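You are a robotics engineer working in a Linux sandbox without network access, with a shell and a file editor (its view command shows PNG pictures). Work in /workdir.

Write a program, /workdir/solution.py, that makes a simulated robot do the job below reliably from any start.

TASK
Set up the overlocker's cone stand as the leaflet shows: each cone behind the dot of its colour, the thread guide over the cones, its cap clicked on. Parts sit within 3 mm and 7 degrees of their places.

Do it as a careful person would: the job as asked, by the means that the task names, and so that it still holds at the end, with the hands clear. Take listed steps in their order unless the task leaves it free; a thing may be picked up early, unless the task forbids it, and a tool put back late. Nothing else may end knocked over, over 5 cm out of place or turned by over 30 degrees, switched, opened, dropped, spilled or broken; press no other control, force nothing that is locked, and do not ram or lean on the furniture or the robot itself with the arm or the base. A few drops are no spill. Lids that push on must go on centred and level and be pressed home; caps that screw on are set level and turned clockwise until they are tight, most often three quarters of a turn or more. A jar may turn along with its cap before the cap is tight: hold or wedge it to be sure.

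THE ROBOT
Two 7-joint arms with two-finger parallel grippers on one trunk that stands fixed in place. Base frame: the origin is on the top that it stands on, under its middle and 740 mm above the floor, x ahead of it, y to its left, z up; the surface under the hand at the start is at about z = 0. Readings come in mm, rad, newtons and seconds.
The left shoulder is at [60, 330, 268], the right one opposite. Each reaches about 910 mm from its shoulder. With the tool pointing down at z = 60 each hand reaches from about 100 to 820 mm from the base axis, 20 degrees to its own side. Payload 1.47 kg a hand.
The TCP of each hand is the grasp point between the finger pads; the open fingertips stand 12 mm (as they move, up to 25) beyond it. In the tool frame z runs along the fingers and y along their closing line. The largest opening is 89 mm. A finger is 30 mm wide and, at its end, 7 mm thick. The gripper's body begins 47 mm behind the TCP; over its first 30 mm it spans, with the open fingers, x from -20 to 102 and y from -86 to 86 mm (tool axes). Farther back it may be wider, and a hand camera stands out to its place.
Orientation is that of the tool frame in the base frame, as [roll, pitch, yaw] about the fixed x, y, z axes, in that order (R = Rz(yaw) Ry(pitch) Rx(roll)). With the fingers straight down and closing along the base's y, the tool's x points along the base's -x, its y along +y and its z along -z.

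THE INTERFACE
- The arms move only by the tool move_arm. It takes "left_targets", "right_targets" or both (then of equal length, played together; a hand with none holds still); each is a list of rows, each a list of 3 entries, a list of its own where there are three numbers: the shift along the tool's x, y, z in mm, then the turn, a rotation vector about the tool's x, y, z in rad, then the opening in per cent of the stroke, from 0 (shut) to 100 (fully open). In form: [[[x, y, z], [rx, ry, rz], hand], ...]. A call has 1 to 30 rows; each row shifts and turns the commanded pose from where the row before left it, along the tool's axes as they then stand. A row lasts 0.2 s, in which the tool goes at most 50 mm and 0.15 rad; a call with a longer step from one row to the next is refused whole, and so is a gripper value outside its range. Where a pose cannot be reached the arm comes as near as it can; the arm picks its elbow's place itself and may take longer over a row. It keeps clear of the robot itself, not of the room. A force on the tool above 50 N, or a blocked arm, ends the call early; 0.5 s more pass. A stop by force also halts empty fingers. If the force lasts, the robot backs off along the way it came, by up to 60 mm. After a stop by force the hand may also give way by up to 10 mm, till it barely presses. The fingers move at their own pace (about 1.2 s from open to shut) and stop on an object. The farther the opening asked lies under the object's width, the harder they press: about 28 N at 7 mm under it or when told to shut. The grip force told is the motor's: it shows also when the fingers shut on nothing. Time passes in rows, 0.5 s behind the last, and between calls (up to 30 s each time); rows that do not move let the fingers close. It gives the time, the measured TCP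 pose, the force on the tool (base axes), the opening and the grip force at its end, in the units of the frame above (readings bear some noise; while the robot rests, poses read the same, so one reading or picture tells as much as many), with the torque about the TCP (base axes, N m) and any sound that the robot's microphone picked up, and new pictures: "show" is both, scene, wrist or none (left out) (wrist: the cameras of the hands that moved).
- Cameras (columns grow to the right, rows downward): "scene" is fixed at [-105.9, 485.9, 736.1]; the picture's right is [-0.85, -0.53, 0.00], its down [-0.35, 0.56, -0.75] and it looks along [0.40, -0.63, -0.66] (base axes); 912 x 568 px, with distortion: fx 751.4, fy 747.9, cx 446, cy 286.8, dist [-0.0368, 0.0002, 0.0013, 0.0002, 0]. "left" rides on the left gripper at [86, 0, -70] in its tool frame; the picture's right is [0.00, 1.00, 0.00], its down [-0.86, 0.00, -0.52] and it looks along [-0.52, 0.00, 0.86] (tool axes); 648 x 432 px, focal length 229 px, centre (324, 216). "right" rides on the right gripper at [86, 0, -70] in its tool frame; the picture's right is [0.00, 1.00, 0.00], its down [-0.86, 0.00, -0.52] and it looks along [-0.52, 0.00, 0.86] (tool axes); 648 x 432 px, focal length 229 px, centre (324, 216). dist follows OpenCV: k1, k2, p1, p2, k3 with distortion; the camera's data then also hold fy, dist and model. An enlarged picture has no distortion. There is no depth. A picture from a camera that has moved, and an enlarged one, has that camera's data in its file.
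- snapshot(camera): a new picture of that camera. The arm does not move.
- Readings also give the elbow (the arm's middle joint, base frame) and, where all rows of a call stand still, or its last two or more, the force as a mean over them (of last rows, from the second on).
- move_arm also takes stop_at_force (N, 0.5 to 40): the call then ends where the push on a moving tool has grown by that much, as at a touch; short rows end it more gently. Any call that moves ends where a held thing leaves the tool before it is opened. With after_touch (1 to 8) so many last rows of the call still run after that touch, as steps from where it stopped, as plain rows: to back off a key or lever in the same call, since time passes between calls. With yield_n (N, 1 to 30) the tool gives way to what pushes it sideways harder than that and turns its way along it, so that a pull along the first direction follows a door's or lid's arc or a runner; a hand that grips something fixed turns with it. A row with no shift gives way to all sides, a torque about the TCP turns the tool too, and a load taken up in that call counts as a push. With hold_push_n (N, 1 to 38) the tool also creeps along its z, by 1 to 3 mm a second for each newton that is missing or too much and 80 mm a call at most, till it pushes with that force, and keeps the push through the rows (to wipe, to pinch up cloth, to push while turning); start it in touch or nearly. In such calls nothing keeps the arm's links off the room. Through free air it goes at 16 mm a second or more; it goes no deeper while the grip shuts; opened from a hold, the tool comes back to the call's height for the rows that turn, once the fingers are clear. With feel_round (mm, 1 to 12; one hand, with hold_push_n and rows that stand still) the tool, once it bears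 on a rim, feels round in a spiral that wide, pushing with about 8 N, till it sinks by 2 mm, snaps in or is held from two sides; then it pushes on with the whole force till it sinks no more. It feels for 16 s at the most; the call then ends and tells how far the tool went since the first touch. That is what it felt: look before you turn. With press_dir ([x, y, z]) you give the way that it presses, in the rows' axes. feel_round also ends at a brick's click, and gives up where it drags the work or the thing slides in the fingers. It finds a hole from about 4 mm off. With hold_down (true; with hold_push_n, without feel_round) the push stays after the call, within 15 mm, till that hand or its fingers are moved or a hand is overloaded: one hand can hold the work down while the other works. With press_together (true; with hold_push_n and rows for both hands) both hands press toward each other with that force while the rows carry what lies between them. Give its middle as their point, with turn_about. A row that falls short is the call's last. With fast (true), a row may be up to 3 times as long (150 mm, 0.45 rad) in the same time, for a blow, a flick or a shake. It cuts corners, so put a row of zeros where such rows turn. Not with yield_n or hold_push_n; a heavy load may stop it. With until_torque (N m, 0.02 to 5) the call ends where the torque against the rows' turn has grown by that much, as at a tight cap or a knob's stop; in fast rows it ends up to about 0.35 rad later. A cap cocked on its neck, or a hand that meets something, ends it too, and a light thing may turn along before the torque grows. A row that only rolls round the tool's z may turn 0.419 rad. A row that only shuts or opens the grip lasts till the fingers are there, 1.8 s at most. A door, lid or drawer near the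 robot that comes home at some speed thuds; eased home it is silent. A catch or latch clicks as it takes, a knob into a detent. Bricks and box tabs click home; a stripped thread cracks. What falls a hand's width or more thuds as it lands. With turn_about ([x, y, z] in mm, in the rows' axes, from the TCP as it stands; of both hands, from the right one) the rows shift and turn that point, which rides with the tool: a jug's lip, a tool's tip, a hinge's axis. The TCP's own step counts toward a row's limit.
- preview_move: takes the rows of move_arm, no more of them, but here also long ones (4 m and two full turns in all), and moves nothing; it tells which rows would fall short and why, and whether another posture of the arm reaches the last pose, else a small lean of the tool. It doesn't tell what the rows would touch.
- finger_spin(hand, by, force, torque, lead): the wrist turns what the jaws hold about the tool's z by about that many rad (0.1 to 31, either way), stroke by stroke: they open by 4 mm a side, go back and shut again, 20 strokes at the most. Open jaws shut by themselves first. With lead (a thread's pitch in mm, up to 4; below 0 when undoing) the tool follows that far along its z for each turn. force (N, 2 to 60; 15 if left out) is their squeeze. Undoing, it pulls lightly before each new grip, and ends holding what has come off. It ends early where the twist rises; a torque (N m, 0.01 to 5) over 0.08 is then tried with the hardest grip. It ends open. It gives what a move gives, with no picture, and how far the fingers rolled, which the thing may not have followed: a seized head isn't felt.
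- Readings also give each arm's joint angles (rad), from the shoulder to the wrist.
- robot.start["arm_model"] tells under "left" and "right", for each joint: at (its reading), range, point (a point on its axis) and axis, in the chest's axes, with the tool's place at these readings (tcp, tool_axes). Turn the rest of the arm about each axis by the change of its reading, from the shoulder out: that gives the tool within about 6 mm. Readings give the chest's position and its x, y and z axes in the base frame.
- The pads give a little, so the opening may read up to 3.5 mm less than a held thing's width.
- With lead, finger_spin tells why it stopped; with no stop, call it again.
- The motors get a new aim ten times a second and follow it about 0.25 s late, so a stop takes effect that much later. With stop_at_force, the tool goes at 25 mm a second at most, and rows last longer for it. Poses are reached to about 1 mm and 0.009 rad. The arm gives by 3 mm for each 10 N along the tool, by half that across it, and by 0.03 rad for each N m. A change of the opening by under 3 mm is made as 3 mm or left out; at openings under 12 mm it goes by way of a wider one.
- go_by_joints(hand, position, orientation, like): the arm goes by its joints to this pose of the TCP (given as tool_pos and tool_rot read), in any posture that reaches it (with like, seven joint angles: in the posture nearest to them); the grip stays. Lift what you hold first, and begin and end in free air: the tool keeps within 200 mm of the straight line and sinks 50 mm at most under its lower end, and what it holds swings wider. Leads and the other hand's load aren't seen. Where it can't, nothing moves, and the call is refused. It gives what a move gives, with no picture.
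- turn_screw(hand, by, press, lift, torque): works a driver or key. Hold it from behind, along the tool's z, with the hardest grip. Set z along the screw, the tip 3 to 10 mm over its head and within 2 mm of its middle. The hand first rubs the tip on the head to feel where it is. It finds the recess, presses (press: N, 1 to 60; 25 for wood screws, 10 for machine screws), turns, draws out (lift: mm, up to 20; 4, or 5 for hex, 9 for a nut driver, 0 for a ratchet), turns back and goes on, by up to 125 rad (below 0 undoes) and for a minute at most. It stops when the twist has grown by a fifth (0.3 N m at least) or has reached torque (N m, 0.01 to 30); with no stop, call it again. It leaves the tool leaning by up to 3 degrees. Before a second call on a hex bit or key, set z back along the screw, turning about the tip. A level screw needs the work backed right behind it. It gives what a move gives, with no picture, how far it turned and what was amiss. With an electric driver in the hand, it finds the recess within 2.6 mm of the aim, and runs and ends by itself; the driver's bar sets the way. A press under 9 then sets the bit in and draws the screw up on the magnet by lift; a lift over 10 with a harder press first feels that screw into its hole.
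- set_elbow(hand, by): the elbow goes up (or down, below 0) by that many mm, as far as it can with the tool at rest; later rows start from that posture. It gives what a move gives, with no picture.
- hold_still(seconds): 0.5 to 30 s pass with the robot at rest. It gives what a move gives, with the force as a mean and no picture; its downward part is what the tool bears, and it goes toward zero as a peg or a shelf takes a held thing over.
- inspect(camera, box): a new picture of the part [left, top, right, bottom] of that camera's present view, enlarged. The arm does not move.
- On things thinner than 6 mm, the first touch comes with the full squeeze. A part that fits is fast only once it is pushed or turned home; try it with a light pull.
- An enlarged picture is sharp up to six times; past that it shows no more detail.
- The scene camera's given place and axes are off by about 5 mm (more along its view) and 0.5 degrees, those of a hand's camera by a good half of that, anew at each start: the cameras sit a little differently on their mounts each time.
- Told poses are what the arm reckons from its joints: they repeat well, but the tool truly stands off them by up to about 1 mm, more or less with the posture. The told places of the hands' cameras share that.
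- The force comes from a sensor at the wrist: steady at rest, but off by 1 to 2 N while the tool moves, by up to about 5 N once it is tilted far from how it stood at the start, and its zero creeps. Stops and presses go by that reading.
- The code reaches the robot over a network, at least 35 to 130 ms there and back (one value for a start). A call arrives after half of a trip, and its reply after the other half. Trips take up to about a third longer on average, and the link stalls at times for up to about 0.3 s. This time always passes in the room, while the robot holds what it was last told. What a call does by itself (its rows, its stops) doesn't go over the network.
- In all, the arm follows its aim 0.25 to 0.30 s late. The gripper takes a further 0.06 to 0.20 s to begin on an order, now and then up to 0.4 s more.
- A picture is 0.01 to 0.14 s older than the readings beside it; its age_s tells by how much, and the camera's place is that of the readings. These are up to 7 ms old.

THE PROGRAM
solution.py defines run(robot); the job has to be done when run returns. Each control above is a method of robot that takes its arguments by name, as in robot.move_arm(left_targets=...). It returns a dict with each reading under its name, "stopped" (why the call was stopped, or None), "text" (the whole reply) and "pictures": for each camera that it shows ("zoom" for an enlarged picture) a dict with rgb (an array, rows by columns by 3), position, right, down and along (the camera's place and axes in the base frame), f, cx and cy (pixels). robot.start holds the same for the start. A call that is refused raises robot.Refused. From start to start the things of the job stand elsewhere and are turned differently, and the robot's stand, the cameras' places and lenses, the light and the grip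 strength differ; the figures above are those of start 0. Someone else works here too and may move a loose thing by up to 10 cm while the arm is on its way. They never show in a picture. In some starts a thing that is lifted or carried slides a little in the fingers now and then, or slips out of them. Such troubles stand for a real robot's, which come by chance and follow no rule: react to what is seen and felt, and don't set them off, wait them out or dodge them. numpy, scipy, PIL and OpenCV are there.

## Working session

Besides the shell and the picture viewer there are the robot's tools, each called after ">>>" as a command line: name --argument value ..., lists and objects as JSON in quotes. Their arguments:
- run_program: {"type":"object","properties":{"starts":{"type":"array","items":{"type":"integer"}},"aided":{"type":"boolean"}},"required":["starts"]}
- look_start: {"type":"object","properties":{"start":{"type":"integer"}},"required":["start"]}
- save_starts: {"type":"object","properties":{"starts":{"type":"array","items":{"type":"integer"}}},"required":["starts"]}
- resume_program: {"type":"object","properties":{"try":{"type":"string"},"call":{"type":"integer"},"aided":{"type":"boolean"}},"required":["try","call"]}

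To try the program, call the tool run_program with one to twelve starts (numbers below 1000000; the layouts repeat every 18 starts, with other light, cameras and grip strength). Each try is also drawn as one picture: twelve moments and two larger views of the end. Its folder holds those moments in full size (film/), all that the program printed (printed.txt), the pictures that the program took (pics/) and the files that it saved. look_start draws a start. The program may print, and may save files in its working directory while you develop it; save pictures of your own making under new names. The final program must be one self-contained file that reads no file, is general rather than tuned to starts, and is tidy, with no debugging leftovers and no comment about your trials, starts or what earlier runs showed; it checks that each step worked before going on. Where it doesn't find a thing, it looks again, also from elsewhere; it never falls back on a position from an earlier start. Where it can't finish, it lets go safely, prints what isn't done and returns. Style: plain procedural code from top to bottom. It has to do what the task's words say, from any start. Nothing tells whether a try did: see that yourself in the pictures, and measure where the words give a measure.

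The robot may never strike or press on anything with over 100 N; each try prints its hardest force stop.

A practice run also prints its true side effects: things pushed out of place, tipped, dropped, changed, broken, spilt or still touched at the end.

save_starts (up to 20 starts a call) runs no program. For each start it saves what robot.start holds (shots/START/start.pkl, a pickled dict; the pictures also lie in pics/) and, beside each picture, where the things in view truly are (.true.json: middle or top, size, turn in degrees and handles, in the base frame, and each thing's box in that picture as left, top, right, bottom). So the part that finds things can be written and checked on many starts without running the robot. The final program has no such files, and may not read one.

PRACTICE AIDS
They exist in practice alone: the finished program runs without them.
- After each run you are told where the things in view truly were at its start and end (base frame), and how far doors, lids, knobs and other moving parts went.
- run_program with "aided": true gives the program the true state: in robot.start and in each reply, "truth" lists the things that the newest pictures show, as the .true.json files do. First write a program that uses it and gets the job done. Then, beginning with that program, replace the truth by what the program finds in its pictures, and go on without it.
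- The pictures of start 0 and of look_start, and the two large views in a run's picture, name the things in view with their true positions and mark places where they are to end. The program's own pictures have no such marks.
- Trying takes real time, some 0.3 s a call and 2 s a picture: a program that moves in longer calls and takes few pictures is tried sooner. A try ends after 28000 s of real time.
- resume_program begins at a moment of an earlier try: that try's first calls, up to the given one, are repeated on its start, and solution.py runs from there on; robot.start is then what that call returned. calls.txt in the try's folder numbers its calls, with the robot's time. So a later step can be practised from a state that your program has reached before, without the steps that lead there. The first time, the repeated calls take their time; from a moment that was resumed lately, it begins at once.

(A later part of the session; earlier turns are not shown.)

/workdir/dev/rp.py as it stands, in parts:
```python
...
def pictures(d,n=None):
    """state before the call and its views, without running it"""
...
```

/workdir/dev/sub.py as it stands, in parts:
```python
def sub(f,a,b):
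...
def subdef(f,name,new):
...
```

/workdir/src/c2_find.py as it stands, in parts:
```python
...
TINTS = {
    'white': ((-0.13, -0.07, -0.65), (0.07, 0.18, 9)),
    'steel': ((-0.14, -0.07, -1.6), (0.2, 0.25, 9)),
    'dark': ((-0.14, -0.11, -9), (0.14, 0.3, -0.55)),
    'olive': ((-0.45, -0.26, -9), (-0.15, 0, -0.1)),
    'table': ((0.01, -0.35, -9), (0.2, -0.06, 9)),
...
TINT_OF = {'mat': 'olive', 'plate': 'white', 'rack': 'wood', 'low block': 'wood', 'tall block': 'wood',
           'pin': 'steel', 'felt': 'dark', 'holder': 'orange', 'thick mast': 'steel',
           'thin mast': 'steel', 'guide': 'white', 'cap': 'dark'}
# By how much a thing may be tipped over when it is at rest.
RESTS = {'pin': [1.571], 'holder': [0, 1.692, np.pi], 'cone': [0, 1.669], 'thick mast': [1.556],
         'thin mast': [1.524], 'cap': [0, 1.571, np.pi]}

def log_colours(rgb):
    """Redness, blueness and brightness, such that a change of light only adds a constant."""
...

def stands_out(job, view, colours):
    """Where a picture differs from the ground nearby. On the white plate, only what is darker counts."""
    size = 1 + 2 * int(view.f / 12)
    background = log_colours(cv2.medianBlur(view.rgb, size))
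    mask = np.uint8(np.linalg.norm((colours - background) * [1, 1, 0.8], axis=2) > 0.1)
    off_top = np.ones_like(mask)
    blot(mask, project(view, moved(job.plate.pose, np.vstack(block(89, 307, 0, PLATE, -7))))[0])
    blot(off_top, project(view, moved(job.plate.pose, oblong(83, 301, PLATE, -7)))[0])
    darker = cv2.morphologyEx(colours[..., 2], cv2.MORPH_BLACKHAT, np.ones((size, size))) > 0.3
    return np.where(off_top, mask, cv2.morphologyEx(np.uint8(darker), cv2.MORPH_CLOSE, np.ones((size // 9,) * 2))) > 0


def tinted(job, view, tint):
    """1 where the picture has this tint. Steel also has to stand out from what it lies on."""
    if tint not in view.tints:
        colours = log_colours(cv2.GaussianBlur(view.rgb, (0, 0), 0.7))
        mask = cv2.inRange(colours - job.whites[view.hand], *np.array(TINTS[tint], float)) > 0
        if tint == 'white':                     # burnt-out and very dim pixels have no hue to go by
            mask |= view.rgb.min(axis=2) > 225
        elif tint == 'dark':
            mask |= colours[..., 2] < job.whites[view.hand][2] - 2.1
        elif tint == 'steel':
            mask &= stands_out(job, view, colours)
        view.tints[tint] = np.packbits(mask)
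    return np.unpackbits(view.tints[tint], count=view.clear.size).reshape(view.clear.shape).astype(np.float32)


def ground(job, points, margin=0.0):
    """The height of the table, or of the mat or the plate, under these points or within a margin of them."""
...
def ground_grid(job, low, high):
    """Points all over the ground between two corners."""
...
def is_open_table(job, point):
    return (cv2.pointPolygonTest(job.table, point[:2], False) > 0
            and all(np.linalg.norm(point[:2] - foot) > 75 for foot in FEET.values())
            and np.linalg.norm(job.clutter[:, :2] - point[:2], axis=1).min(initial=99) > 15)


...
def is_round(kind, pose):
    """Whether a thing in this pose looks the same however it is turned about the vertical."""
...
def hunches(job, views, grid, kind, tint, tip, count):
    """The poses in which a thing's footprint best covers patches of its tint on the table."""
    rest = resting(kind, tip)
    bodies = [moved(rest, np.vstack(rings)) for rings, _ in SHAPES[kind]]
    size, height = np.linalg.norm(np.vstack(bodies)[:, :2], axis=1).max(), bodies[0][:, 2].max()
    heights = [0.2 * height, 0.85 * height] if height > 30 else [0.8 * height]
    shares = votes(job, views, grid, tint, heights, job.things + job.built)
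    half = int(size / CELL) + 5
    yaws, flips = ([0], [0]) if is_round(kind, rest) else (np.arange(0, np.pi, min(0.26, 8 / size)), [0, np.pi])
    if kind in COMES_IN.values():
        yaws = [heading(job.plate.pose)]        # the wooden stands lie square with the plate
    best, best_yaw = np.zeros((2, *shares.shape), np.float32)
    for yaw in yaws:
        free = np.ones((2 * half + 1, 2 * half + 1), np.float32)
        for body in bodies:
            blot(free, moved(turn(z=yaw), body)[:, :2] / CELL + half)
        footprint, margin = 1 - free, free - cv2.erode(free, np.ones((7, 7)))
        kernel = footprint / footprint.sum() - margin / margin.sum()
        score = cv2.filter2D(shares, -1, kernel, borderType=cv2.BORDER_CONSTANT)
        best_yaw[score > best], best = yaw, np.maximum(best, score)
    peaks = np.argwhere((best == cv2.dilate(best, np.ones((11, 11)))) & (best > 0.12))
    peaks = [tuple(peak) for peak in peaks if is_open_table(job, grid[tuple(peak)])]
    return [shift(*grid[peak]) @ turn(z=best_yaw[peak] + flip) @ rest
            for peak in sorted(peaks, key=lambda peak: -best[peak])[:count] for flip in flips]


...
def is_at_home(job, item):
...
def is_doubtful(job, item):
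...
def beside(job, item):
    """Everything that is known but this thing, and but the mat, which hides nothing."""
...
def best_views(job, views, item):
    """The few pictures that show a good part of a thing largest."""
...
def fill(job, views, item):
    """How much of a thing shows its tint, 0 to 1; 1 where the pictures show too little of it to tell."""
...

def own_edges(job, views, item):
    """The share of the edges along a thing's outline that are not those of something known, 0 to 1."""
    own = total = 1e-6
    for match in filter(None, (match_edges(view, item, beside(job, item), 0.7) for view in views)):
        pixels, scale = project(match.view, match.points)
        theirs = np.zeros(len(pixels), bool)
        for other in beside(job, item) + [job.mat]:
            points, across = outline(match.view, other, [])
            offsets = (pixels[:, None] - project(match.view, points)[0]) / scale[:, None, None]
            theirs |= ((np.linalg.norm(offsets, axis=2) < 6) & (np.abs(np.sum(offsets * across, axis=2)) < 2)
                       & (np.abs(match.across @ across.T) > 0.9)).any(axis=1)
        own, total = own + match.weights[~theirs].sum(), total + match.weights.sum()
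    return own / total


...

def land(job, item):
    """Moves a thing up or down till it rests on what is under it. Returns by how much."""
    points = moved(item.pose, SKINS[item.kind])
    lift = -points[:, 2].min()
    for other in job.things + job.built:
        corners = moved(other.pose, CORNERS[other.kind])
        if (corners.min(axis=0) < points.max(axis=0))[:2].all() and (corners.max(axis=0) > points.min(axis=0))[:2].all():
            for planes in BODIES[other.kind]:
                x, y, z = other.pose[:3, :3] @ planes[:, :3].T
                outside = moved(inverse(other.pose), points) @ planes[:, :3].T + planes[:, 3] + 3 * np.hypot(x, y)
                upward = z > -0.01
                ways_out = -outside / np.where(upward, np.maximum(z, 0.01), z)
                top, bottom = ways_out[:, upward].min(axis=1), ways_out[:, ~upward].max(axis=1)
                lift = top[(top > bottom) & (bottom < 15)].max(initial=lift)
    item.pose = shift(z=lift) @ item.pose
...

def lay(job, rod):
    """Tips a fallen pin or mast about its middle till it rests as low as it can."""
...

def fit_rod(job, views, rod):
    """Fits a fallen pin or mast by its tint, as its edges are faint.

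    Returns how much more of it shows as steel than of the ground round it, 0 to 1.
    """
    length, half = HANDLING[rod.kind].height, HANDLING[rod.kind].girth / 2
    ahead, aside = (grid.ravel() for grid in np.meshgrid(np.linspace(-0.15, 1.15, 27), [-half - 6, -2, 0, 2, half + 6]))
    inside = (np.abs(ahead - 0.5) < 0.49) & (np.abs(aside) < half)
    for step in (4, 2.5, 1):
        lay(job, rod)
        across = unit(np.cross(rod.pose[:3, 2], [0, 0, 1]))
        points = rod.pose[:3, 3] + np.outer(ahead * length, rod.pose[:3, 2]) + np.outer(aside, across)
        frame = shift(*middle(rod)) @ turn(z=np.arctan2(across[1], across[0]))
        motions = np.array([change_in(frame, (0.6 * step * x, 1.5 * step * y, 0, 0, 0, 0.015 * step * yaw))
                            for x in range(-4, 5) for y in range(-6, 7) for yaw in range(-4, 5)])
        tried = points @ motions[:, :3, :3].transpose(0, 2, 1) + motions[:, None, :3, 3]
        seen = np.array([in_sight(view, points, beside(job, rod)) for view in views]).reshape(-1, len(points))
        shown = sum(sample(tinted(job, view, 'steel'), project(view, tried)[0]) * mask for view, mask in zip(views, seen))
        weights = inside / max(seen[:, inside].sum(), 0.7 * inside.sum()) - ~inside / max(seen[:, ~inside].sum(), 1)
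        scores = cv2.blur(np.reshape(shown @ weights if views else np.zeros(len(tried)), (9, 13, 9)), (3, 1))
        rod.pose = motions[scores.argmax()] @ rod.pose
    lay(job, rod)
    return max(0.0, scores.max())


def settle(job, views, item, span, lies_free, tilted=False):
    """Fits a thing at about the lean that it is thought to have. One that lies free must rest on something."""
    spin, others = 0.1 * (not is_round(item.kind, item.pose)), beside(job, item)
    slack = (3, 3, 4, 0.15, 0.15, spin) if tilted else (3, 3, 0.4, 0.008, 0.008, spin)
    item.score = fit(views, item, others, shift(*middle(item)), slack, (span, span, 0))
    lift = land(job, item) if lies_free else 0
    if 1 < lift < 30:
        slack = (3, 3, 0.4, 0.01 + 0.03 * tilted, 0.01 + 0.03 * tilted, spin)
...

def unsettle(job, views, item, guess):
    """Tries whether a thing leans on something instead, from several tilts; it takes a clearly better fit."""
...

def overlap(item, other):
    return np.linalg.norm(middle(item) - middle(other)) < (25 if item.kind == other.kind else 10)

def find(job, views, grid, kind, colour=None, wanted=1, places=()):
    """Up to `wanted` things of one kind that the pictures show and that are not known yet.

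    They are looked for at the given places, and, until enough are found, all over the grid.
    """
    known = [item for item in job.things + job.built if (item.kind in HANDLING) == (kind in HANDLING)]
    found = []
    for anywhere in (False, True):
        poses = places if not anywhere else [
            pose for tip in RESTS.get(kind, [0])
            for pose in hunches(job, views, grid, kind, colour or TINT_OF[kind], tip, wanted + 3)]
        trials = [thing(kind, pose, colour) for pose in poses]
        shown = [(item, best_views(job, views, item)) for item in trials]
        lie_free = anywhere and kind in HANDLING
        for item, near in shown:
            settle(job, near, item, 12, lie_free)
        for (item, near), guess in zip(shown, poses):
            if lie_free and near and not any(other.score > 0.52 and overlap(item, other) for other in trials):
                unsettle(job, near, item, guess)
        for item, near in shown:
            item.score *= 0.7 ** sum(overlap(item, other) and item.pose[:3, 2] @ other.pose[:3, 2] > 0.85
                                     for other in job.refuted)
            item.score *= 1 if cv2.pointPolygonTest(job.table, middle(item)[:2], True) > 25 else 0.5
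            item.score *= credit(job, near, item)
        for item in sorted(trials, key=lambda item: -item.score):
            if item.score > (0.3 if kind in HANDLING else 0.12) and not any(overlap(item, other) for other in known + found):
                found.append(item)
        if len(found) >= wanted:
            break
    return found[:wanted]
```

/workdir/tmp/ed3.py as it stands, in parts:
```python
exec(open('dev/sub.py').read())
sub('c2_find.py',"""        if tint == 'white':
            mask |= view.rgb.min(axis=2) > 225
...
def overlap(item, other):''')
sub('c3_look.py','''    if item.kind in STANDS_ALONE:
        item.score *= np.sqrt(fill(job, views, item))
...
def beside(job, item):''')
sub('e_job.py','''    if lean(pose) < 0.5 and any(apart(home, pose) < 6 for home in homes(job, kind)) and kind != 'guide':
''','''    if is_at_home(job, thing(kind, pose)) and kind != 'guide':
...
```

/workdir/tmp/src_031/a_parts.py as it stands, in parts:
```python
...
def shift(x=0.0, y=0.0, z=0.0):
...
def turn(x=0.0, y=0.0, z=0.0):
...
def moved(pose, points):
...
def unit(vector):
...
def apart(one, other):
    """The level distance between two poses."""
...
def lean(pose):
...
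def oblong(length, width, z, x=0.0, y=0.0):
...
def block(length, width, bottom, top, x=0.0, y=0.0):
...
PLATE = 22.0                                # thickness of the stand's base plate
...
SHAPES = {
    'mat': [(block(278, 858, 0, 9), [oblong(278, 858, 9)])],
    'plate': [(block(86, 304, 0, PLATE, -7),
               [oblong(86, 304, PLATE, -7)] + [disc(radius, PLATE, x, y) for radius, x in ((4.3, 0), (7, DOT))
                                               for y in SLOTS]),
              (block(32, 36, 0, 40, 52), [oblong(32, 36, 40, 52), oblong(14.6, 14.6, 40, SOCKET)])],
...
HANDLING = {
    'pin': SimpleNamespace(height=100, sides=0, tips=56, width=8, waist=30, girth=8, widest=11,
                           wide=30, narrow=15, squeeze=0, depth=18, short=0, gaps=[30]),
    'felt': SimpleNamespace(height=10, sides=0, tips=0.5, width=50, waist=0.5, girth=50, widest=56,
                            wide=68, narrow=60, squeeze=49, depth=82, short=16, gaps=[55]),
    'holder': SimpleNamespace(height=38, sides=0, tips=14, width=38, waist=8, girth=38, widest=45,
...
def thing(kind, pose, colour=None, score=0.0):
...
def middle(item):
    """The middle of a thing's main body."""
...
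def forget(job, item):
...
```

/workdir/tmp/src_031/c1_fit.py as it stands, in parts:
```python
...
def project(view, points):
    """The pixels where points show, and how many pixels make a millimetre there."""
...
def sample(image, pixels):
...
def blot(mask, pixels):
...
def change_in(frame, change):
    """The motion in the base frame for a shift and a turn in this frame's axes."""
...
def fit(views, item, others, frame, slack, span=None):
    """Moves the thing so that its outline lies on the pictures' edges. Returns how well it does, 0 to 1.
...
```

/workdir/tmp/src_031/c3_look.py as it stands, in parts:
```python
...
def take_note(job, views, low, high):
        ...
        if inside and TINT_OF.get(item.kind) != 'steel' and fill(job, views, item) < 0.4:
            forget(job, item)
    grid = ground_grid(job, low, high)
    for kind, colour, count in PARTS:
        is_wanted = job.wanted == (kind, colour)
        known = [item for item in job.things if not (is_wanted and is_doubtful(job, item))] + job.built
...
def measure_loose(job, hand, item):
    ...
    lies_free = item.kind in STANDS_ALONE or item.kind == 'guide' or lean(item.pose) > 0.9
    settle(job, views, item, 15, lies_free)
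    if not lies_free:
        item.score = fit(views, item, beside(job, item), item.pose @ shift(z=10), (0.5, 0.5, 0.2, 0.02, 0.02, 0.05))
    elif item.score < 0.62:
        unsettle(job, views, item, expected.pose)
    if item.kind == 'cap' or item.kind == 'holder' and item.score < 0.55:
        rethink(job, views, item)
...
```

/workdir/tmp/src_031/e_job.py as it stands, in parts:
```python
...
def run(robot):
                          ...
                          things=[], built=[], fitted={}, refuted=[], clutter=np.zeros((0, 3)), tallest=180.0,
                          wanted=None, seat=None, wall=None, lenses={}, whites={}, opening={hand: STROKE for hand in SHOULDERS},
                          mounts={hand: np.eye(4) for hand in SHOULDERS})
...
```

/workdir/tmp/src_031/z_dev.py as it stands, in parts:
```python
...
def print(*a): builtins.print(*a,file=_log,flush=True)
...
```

View /workdir/tmp/m.png

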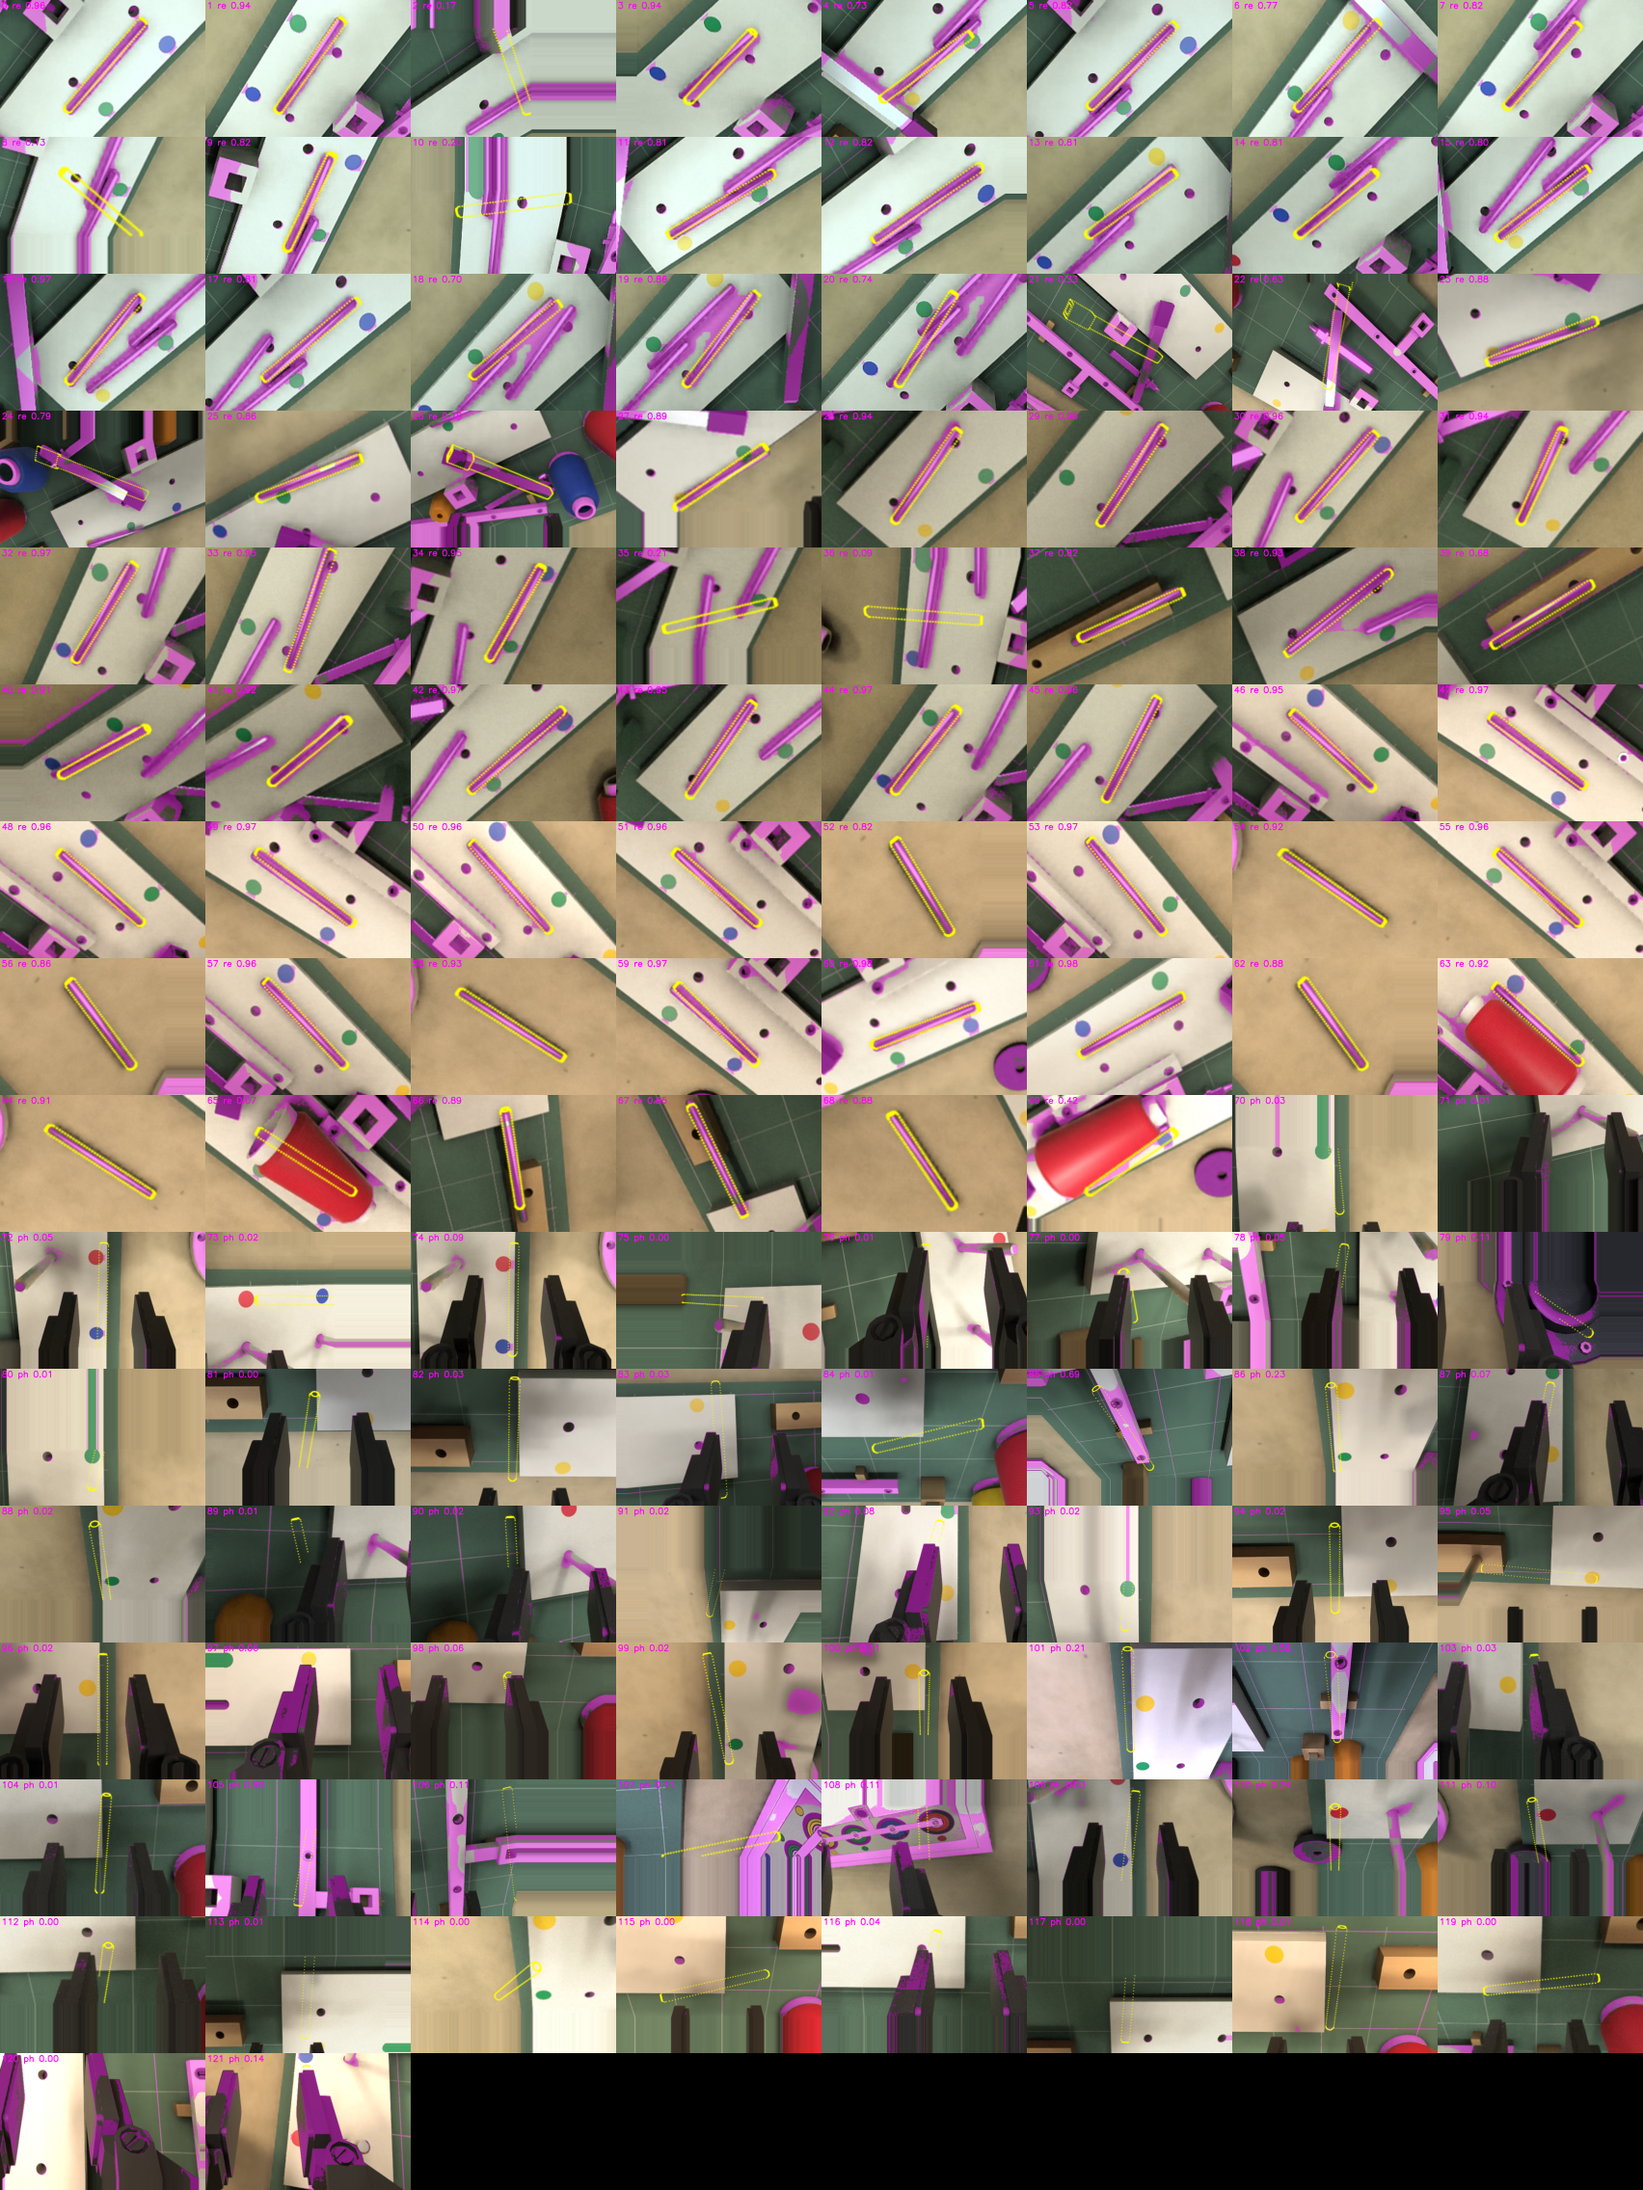

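```bash
cd /workdir && export OMP_NUM_THREADS=1 OPENBLAS_NUM_THREADS=1 && python3 - <<'E'
exec(open('dev/sub.py').read())
subdef('c2_find.py','votes','''def bare(view, known):
    """1 where a picture shows neither the hand nor one of the known things; the mat and the plate are ground."""
    clear = view.clear.copy()
    for item in known:
        for rings, _ in SHAPES[item.kind][item.kind in ('mat', 'plate'):]:
            blot(clear, project(view, moved(item.pose, np.vstack(rings)))[0])
    return clear


def votes(job, views, grid, tint, heights, known=()):
    """For each point of the grid, the share of the pictures that show the tint at all these heights over it."""
    total, weight = np.zeros((2, *grid.shape[:2]), np.float32)
    for view in views:
        clear = bare(view, known)
        spots = [project(view, grid + [0, 0, height]) for height in heights]
        seen = np.min([sample(clear, pixels) for pixels, _ in spots], axis=0) * spots[0][1] ** 2
        total += seen * np.min([sample(tinted(job, view, tint), pixels) for pixels, _ in spots], axis=0)
        weight += seen
    return total / (weight + 0.02)
''')
subdef('c2_find.py','fit_rod','''def fit_rod(job, views, rod):
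    """Fits a fallen pin or mast by its tint, as its edges are faint; they only tell its two ends apart.

    Its score is how much more of it shows as steel than of the ground round it.
    """
    length, half = HANDLING[rod.kind].height, HANDLING[rod.kind].girth / 2
    ahead, aside = np.reshape(np.meshgrid(np.linspace(-0.15, 1.15, 27), [-half - 7, -half - 3, -3, 0, 3, half + 3, half + 7]), (2, -1))
    inside = (np.abs(ahead - 0.5) < 0.49) & (np.abs(aside) < half)
    known = [item for item in beside(job, rod) if TINT_OF.get(item.kind) != 'wood']
    masks = [(view, np.dstack([np.ones_like(view.clear), tinted(job, view, 'steel')]) * bare(view, known)[..., None])
             for view in views]
    for step in (4, 2.5, 1):
        lay(job, rod)
        across = unit(np.cross(rod.pose[:3, 2], [0, 0, 1]))
        points = rod.pose[:3, 3] + np.outer(ahead * length, rod.pose[:3, 2]) + np.outer(aside, across)
        frame = shift(*middle(rod)) @ turn(z=np.arctan2(across[1], across[0]))
        motions = np.array([change_in(frame, step * np.array([0.6 * x, 1.5 * y, 0, 0, 0, 0.015 * yaw]))
                            for x in range(-4, 5) for y in range(-6, 7) for yaw in range(-4, 5)])
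        tried = points @ motions[:, :3, :3].transpose(0, 2, 1) + motions[:, None, :3, 3]
        seen, shown = np.moveaxis(sum(sample(mask, project(view, tried)[0]) for view, mask in masks), 2, 0)
        shares = shown / np.maximum(seen, 1)
        scores = (shares[:, inside].sum(axis=1) / np.maximum(np.minimum(seen, 1)[:, inside].sum(axis=1), 0.8 * inside.sum())
                  - shares[:, ~inside].mean(axis=1))
        rod.pose = motions[scores.argmax()] @ rod.pose
    lay(job, rod)
    rod.score = scores.max()
    if rod.kind != 'pin' and rod.score > 0.3:
        ends = [thing(rod.kind, rod.pose @ end) for end in (np.eye(4), shift(z=length) @ turn(y=np.pi))]
        for end in ends:
            settle(job, views, end, 5, True)
        rod.pose = max(ends, key=lambda end: end.score).pose
''')
s=open('src/c2_find.py').read()
# move lay/fit_rod behind settle
i=s.index('def lay('); j=s.index('def settle('); k=s.index('def unsettle(')
s=s[:i]+s[j:k]+s[i:j]+s[k:]
i=s.index('def own_edges('); j=s.index('def land(')
s=s[:i]+s[j:]
open('src/c2_find.py','w').write(s)
sub('c2_find.py','''def overlap(item, other):''','''def is_rod(item):
    """Whether a thing is a pin or a mast that has fallen over."""
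    return item.kind in TOPS and lean(item.pose) > 0.9


def credit(job, views, item):
    """How far a fit by edges is to be believed, 0 to 1, by the tint inside it. Upright steel only mirrors its ground."""
    return 1.0 if item.kind in TOPS else np.sqrt(fill(job, views, item))


def overlap(item, other):''')
sub('c2_find.py','''RESTS = {'pin': [1.571], 'holder': [0, 1.692, np.pi], 'cone': [0, 1.669], 'thick mast': [1.556],
         'thin mast': [1.524], 'cap': [0, 1.571, np.pi]}''','''RESTS = {'pin': [0, 1.571], 'felt': [0, 1.571], 'holder': [0, 1.692, np.pi], 'cone': [0, 1.669],
         'thick mast': [0, 1.556], 'thin mast': [0, 1.524], 'cap': [0, 1.571, np.pi]}
TOPS = {'pin': 100, 'thick mast': 165, 'thin mast': 89}         # the height of the face that shows upright steel''')
sub('c2_find.py','''    heights = [0.2 * height, 0.85 * height] if height > 30 else [0.8 * height]
''','''    heights = [0.2 * height, 0.85 * height] if height > 30 else [0.8 * height]
    if kind in TOPS and not tip:
        heights = [TOPS[kind]]
''')
sub('c2_find.py',"flips = ([0], [0]) if is_round(kind, rest) else (np.arange(0, np.pi, min(0.26, 8 / size)), [0, np.pi])",
 "flips = np.arange(0, np.pi, np.pi if is_round(kind, rest) else min(0.26, 8 / size)), [0]\n    if not is_round(kind, rest) and kind not in TOPS:\n        flips = [0, np.pi]")
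sub('c2_find.py',"""    return (cv2.pointPolygonTest(job.table, point[:2], False) > 0
""","""    return (cv2.pointPolygonTest(job.table, point[:2], False) > 0 and point[0] < job.wall - 110
""")
sub('e_job.py',"wall=None","wall=np.inf")
subdef('c2_find.py','find','''def find(job, views, grid, kind, colour=None, wanted=1, places=()):
    """Up to `wanted` things of one kind that the pictures show and that are not known yet.

    They are looked for at the given places, and, until enough are found for sure, all over the grid.
    """
    known = [item for item in job.things + job.built if (item.kind in HANDLING) == (kind in HANDLING)]
    found = []
    for anywhere in (False, True):
        poses = places if not anywhere else [
            pose for tip in RESTS.get(kind, [0])
            for pose in hunches(job, views, grid, kind, colour or TINT_OF[kind], tip, wanted + 3)]
        trials = [thing(kind, pose, colour) for pose in poses]
        shown = [(item, near, item.pose) for item in trials if (near := best_views(job, views, item))]
        lie_free = anywhere and kind in HANDLING
        for item, near, _ in shown:
            if is_rod(item):
                fit_rod(job, near, item)
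            else:
                settle(job, near, item, 12, lie_free)
        for item, near, guess in shown:
            if lie_free and kind not in TOPS and not any(other.score > 0.52 and overlap(item, other) for other in trials):
                unsettle(job, near, item, guess)
        for item, near, _ in shown:
            item.score *= 0.7 ** sum(overlap(item, other) and item.pose[:3, 2] @ other.pose[:3, 2] > 0.85
                                     for other in job.refuted)
            item.score *= 1 if cv2.pointPolygonTest(job.table, middle(item)[:2], True) > 25 else 0.5
            item.score *= credit(job, near, item)
        for item in sorted(trials, key=lambda item: -item.score):
            if item.score > (0.3 if kind in HANDLING else 0.12) and not any(overlap(item, other) for other in known + found):
                found.append(item)
        if sum(not is_doubtful(job, item) for item in found) >= wanted:
            break
    return sorted(found, key=lambda item: is_doubtful(job, item))[:wanted]
''')
sub('c3_look.py',"""    settle(job, views, item, 15, lies_free)
    if not lies_free:
        item.score = fit(views, item, beside(job, item), item.pose @ shift(z=10), (0.5, 0.5, 0.2, 0.02, 0.02, 0.05))
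    elif item.score < 0.62:
        unsettle(job, views, item, expected.pose)
    if item.kind == 'cap' or item.kind == 'holder' and item.score < 0.55:""","""    if is_rod(item):
        fit_rod(job, views, item)
    else:
        settle(job, views, item, 15, lies_free)
    if not lies_free:
        item.score = fit(views, item, beside(job, item), item.pose @ shift(z=10), (0.5, 0.5, 0.2, 0.02, 0.02, 0.05))
    elif item.score < 0.62 and not is_rod(item):
        unsettle(job, views, item, expected.pose)
    if item.kind == 'cap' or item.kind in ('felt', 'holder') and item.score < 0.55:""")
sub('e_job.py',"""    forget(job, item)
    job.held, job.tries = plan, 0
""","""    forget(job, item)
    job.refuted += [item] * is_at_home(job, item)
    job.held, job.tries = plan, 0
""")
E
sed -i 's/^CASES=\[c+.*/CASES=[c+("pin",) for c in CASES]+[("031_start136",n,(333,-296,52),"thin mast") for n in (67,70,73,74,75)]+[("031_start128",n,(313,-111,52),"thin mast") for n in (89,90,91)]+[("031_start141",n,(331,-208,36),"felt") for n in (67,68,69)]/; s/H=hunches(job,V,grid,kind,.steel.,1.571,8)\[::2\]/H=hunches(job,V,grid,kind,TINT_OF[kind],0 if kind=="thin mast" else 1.571,8)/' dev/t_pin.py; ls runs/031_start141/v06[6-9]* runs/031_start141/v07*; time python3 dev/t_pin.py
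```

```text
runs/031_start141/v066_measure_loose.pkl
runs/031_start141/v067_survey.pkl
runs/031_start141/v068_survey.pkl
runs/031_start141/v069_survey.pkl
runs/031_start141/v070_survey.pkl
139 4 rank [0] pin(275,-292,34) L1.57 s0.82* pin(592,-608,4) L1.57 s0.51 2s
139 12 rank [3] pin(273,-300,34) L1.57 s0.72 pin(566,-615,4) L1.57 s0.65 2s
139 20 rank [0] pin(275,-289,34) L1.57 s0.92* pin(396,-184,29) L1.90 s0.37 2s
139 26 rank [0] pin(275,-298,34) L1.57 s0.83* pin(518,-520,4) L1.57 s0.44 3s
139 27 rank [0] pin(274,-289,34) L1.57 s0.69* pin(393,-125,33) L1.62 s0.40 4s
139 28 rank [0] pin(276,-291,34) L1.57 s0.68* pin(598,-674,4) L1.57 s0.61 3s
139 29 rank [0] pin(275,-291,34) L1.57 s0.83* pin(396,-243,13) L1.57 s0.40 3s
128 4 rank [0] pin(277,-185,34) L1.55 s0.82* pin(393,4,34) L1.57 s0.32 2s
128 7 rank [0] pin(275,-180,35) L1.57 s0.86* pin(-47,56,4) L1.57 s0.40 2s
128 10 rank [1] pin(276,-183,35) L1.57 s0.81* pin(-43,55,4) L1.57 s0.42 2s
128 13 rank [] pin(278,-183,35) L1.57 s0.59* pin(290,-145,81) s0.37 3s
128 14 rank [] pin(541,-372,4) L1.57 s0.69 pin(641,-570,4) L1.57 s0.68 2s
141 4 rank [1] pin(571,120,4) L1.57 s0.67 pin(161,71,9) L1.68 s0.64* 2s
141 12 rank [1] pin(162,75,9) L1.68 s0.63* pin(376,-119,13) L1.56 s0.51 2s
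141 25 rank [0] pin(309,-190,27) L1.86 s0.72* pin(549,148,4) L1.57 s0.39 2s
136 9 rank [0] pin(245,-46,33) L2.01 s0.59 1s
136 17 rank [0] pin(248,-41,30) L1.94 s0.65* pin(398,-133,22) L1.38 s0.42 2s
132 4 rank [0] pin(253,-8,35) L1.57 s0.94* pin(377,72,13) L1.56 s0.41 2s
134 19 rank [0] pin(305,93,13) L1.57 s0.64* 2s
134 20 rank [0] pin(305,93,13) L1.57 s0.72* pin(402,-227,26) L1.28 s0.41 3s
134 21 rank [0] pin(306,93,13) L1.57 s0.64* pin(655,180,4) L1.57 s0.51 3s
134 22 rank [0] pin(305,93,13) L1.57 s0.73* pin(34,290,4) L1.57 s0.41 3s
134 23 rank [0] pin(303,93,13) L1.57 s0.68* pin(508,-386,4) L1.57 s0.39 3s
136 67 rank [] thin mast(347,-308,52) s0.55 thin mast(419,84,52) s0.31 2s
136 70 rank [] thin mast(346,-308,52) s0.54 thin mast(288,-140,39) L1.49 s0.39 3s
136 73 rank [] thin mast(577,33,7) L1.52 s0.74 thin mast(347,-309,52) s0.52 3s
136 74 rank [] thin mast(346,-309,52) s0.53 thin mast(291,-182,43) L1.64 s0.34 5s
136 75 rank [] thin mast(347,-307,52) s0.55 thin mast(401,-215,36) L1.62 s0.39 5s
128 89 rank [] thin mast(-42,-357,11) L1.62 s0.64 thin mast(323,-95,52) s0.52 3s
128 90 rank [] thin mast(288,-32,47) L1.75 s0.46 thin mast(294,-88,42) L2.02 s0.42 4s
128 91 rank [] thin mast(391,-6,38) L1.51 s0.38 thin mast(-74,420,7) L1.52 s0.35 4s
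141 67 rank [0, 1] felt(330,-206,36) L1.57 s0.63* felt(-10,-44,22) L2.34 s0.55 26s
141 68 rank [0, 1] felt(-24,47,20) L0.67 s0.62 felt(330,-206,36) L1.56 s0.58* 30s
141 69 rank [0, 1] felt(331,-206,35) L1.58 s0.51* 32s
real	1m34.210s
user	2m56.415s
sys	0m2.748s
```

```bash
cd /workdir && export OMP_NUM_THREADS=1 OPENBLAS_NUM_THREADS=1 && python3 - <<'E'
exec(open('dev/rp.py').read())
ims=[]
for d,n,cs in (('031_start139',12,[(566,-615),(592,-608),(518,-520)]),('031_start128',14,[(541,-372),(641,-570)]),('031_start141',4,[(571,120),(549,148)]),('031_start136',73,[(577,33)])):
    job,a,V=pictures(d,n); grid=ground_grid(job,(-150,-800),(800,500))
    tot=np.zeros((*grid.shape[:2],3)); w=np.zeros(grid.shape[:2])+1e-3
    for v in V:
        p,s=project(v,grid); k=sample(v.clear,p)*s**4; tot+=sample(v.rgb,p)*k[...,None]; w+=k
    im=(tot/w[...,None]).astype(np.uint8)[...,::-1].copy(); im=cv2.resize(im,None,fx=1.35,fy=1.35)
    px=lambda q:(int((q[0]+150)*.45),int((q[1]+800)*.45))
    for q in job.clutter: cv2.circle(im,px(q),1,(0,0,255),-1)
    for q in cs: cv2.circle(im,px(q),4,(255,0,255),2)
    cv2.polylines(im,[np.array([px(q) for q in job.table[:,0]])],True,(0,255,0))
    ims.append(im); print(job.plate.pose[:2,3],job.wall,job.clutter.min(axis=0),job.clutter.max(axis=0))
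cv2.imwrite('tmp/m.png',np.hstack(ims))
E
```

```text
[ 257.7 -199.4] 735.0 [ 498. -520.   20.] [666. -64. 250.]
[256.9 -50.9] 738.0 [ 510. -376.   20.] [666. 104. 250.]
[ 256.2 -148.8] 735.0 [ 522. -364.   20.] [666. 164. 250.]
[ 256.6 -199.8] 738.0 [ 498. -520.   20.] [666.  -4. 250.]
```

View /workdir/tmp/m.png

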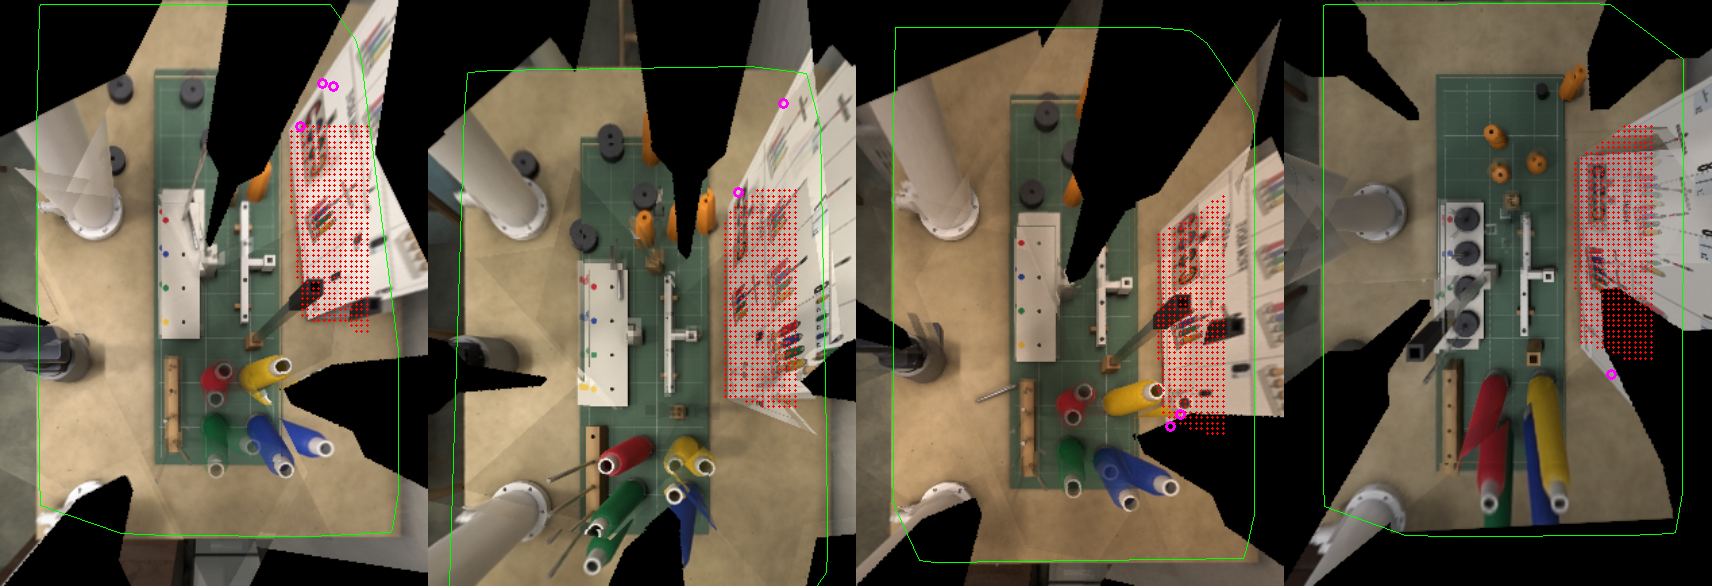

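```bash
cd /workdir && export OMP_NUM_THREADS=1 OPENBLAS_NUM_THREADS=1 && python3 - <<'E'
exec(open('dev/sub.py').read())
subdef('c2_find.py','stands_out','''def has_tint(job, view, colours, tint):
    return cv2.inRange(colours - job.whites[view.hand], *np.array(TINTS[tint], float)) > 0


def stands_out(job, view, colours):
    """Where a picture differs from the coloured mat or table round it, or is darker than the white plate."""
    size = 1 + 2 * int(view.f / 12)
    background = log_colours(cv2.medianBlur(view.rgb, size))
    differs = np.linalg.norm((colours - background) * [1, 1, 0.8], axis=2) > 0.1
    differs = np.uint8(differs & ~has_tint(job, view, background, 'steel'))
    darker = np.uint8(cv2.morphologyEx(colours[..., 2], cv2.MORPH_BLACKHAT, np.ones((size, size))) > 0.3)
    off_plate = np.ones_like(darker)
    blot(differs, project(view, moved(job.plate.pose, np.vstack(block(89, 307, 0, PLATE, -7))))[0])
    blot(off_plate, project(view, moved(job.plate.pose, oblong(83, 301, PLATE, -7)))[0])
    return np.where(off_plate, differs, cv2.morphologyEx(darker, cv2.MORPH_CLOSE, np.ones((size // 9, size // 9)))) > 0
''')
sub('c2_find.py',"mask = cv2.inRange(colours - job.whites[view.hand], *np.array(TINTS[tint], float)) > 0\n        if","mask = has_tint(job, view, colours, tint)\n        if")
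sub('c2_find.py',"""np.vstack(rings)))[0])
    return clear""","""np.vstack(rings)))[0])
    return cv2.erode(clear, np.ones((2 + int(view.f / 80),) * 2))""")
E
time python3 dev/t_pin.py
```

```text
139 4 rank [0] pin(275,-292,34) L1.57 s0.82* pin(-13,52,4) L1.57 s0.36 2s
139 12 rank [] pin(538,-569,4) L1.57 s0.68 pin(276,-288,34) L1.57 s0.66* 2s
139 20 rank [0] pin(275,-289,34) L1.57 s0.94* 2s
139 26 rank [0] pin(275,-298,34) L1.57 s0.85* 3s
139 27 rank [0] pin(274,-289,34) L1.57 s0.70* pin(418,-405,59) s0.34 3s
139 28 rank [0] pin(276,-293,34) L1.57 s0.67* pin(601,-12,4) L1.57 s0.41 3s
139 29 rank [0] pin(275,-295,34) L1.57 s0.87* 3s
128 4 rank [0] pin(277,-184,34) L1.55 s0.83* 2s
128 7 rank [0] pin(275,-180,35) L1.57 s0.86* pin(18,-284,4) L1.57 s0.37 2s
128 10 rank [1] pin(276,-183,35) L1.57 s0.81* pin(-27,-302,4) L1.57 s0.51 2s
128 13 rank [] pin(278,-183,35) L1.57 s0.58* pin(290,-145,81) s0.37 3s
128 14 rank [] pin(540,-372,4) L1.57 s0.75 pin(277,-179,35) L1.57 s0.68* 2s
141 4 rank [1] pin(161,71,9) L1.68 s0.64* pin(-29,333,4) L1.57 s0.53 1s
141 12 rank [1] pin(162,75,9) L1.68 s0.63* pin(-30,334,4) L1.57 s0.40 2s
141 25 rank [0] pin(309,-190,27) L1.86 s0.70* 1s
136 9 rank [0] pin(245,-46,33) L2.01 s0.59 pin(-29,-50,4) L1.57 s0.31 2s
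136 17 rank [0] pin(248,-41,30) L1.94 s0.65* 2s
132 4 rank [0] pin(253,-8,35) L1.57 s0.94* pin(25,292,4) L1.57 s0.54 2s
134 19 rank [0] pin(305,93,13) L1.57 s0.64* pin(16,291,4) L1.57 s0.40 2s
134 20 rank [0] pin(305,93,13) L1.57 s0.77* 3s
134 21 rank [0] pin(301,94,13) L1.57 s0.62 pin(604,137,4) L1.57 s0.42 3s
134 22 rank [0] pin(305,93,13) L1.57 s0.69* 3s
134 23 rank [0] pin(303,93,13) L1.57 s0.68* 3s
136 67 rank [] thin mast(347,-308,52) s0.55 thin mast(419,84,52) s0.31 2s
136 70 rank [] thin mast(574,-506,7) L1.52 s0.66 thin mast(346,-308,52) s0.54 2s
136 73 rank [] thin mast(557,7,11) L1.62 s0.85 thin mast(347,-309,52) s0.52 2s
136 74 rank [] thin mast(346,-309,52) s0.53 thin mast(363,-317,33) L1.87 s0.33 3s
136 75 rank [] thin mast(347,-307,52) s0.55 3s
128 89 rank [] thin mast(323,-95,52) s0.52 thin mast(-15,24,11) L1.62 s0.41 2s
128 90 rank [] thin mast(303,-99,35) L1.91 s0.36 thin mast(290,-39,47) L1.75 s0.34 4s
128 91 rank [] thin mast(324,-97,52) s0.50 3s
141 67 rank [0, 1] felt(330,-206,36) L1.57 s0.63* felt(-10,-44,22) L2.34 s0.55 22s
141 68 rank [0, 1, 2, 3] felt(330,-206,36) L1.56 s0.58* felt(-36,54,22) L0.76 s0.37 25s
141 69 rank [0, 1] felt(331,-206,36) L1.58 s0.50* 29s
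real	1m18.831s
user	2m32.909s
sys	0m2.093s
```

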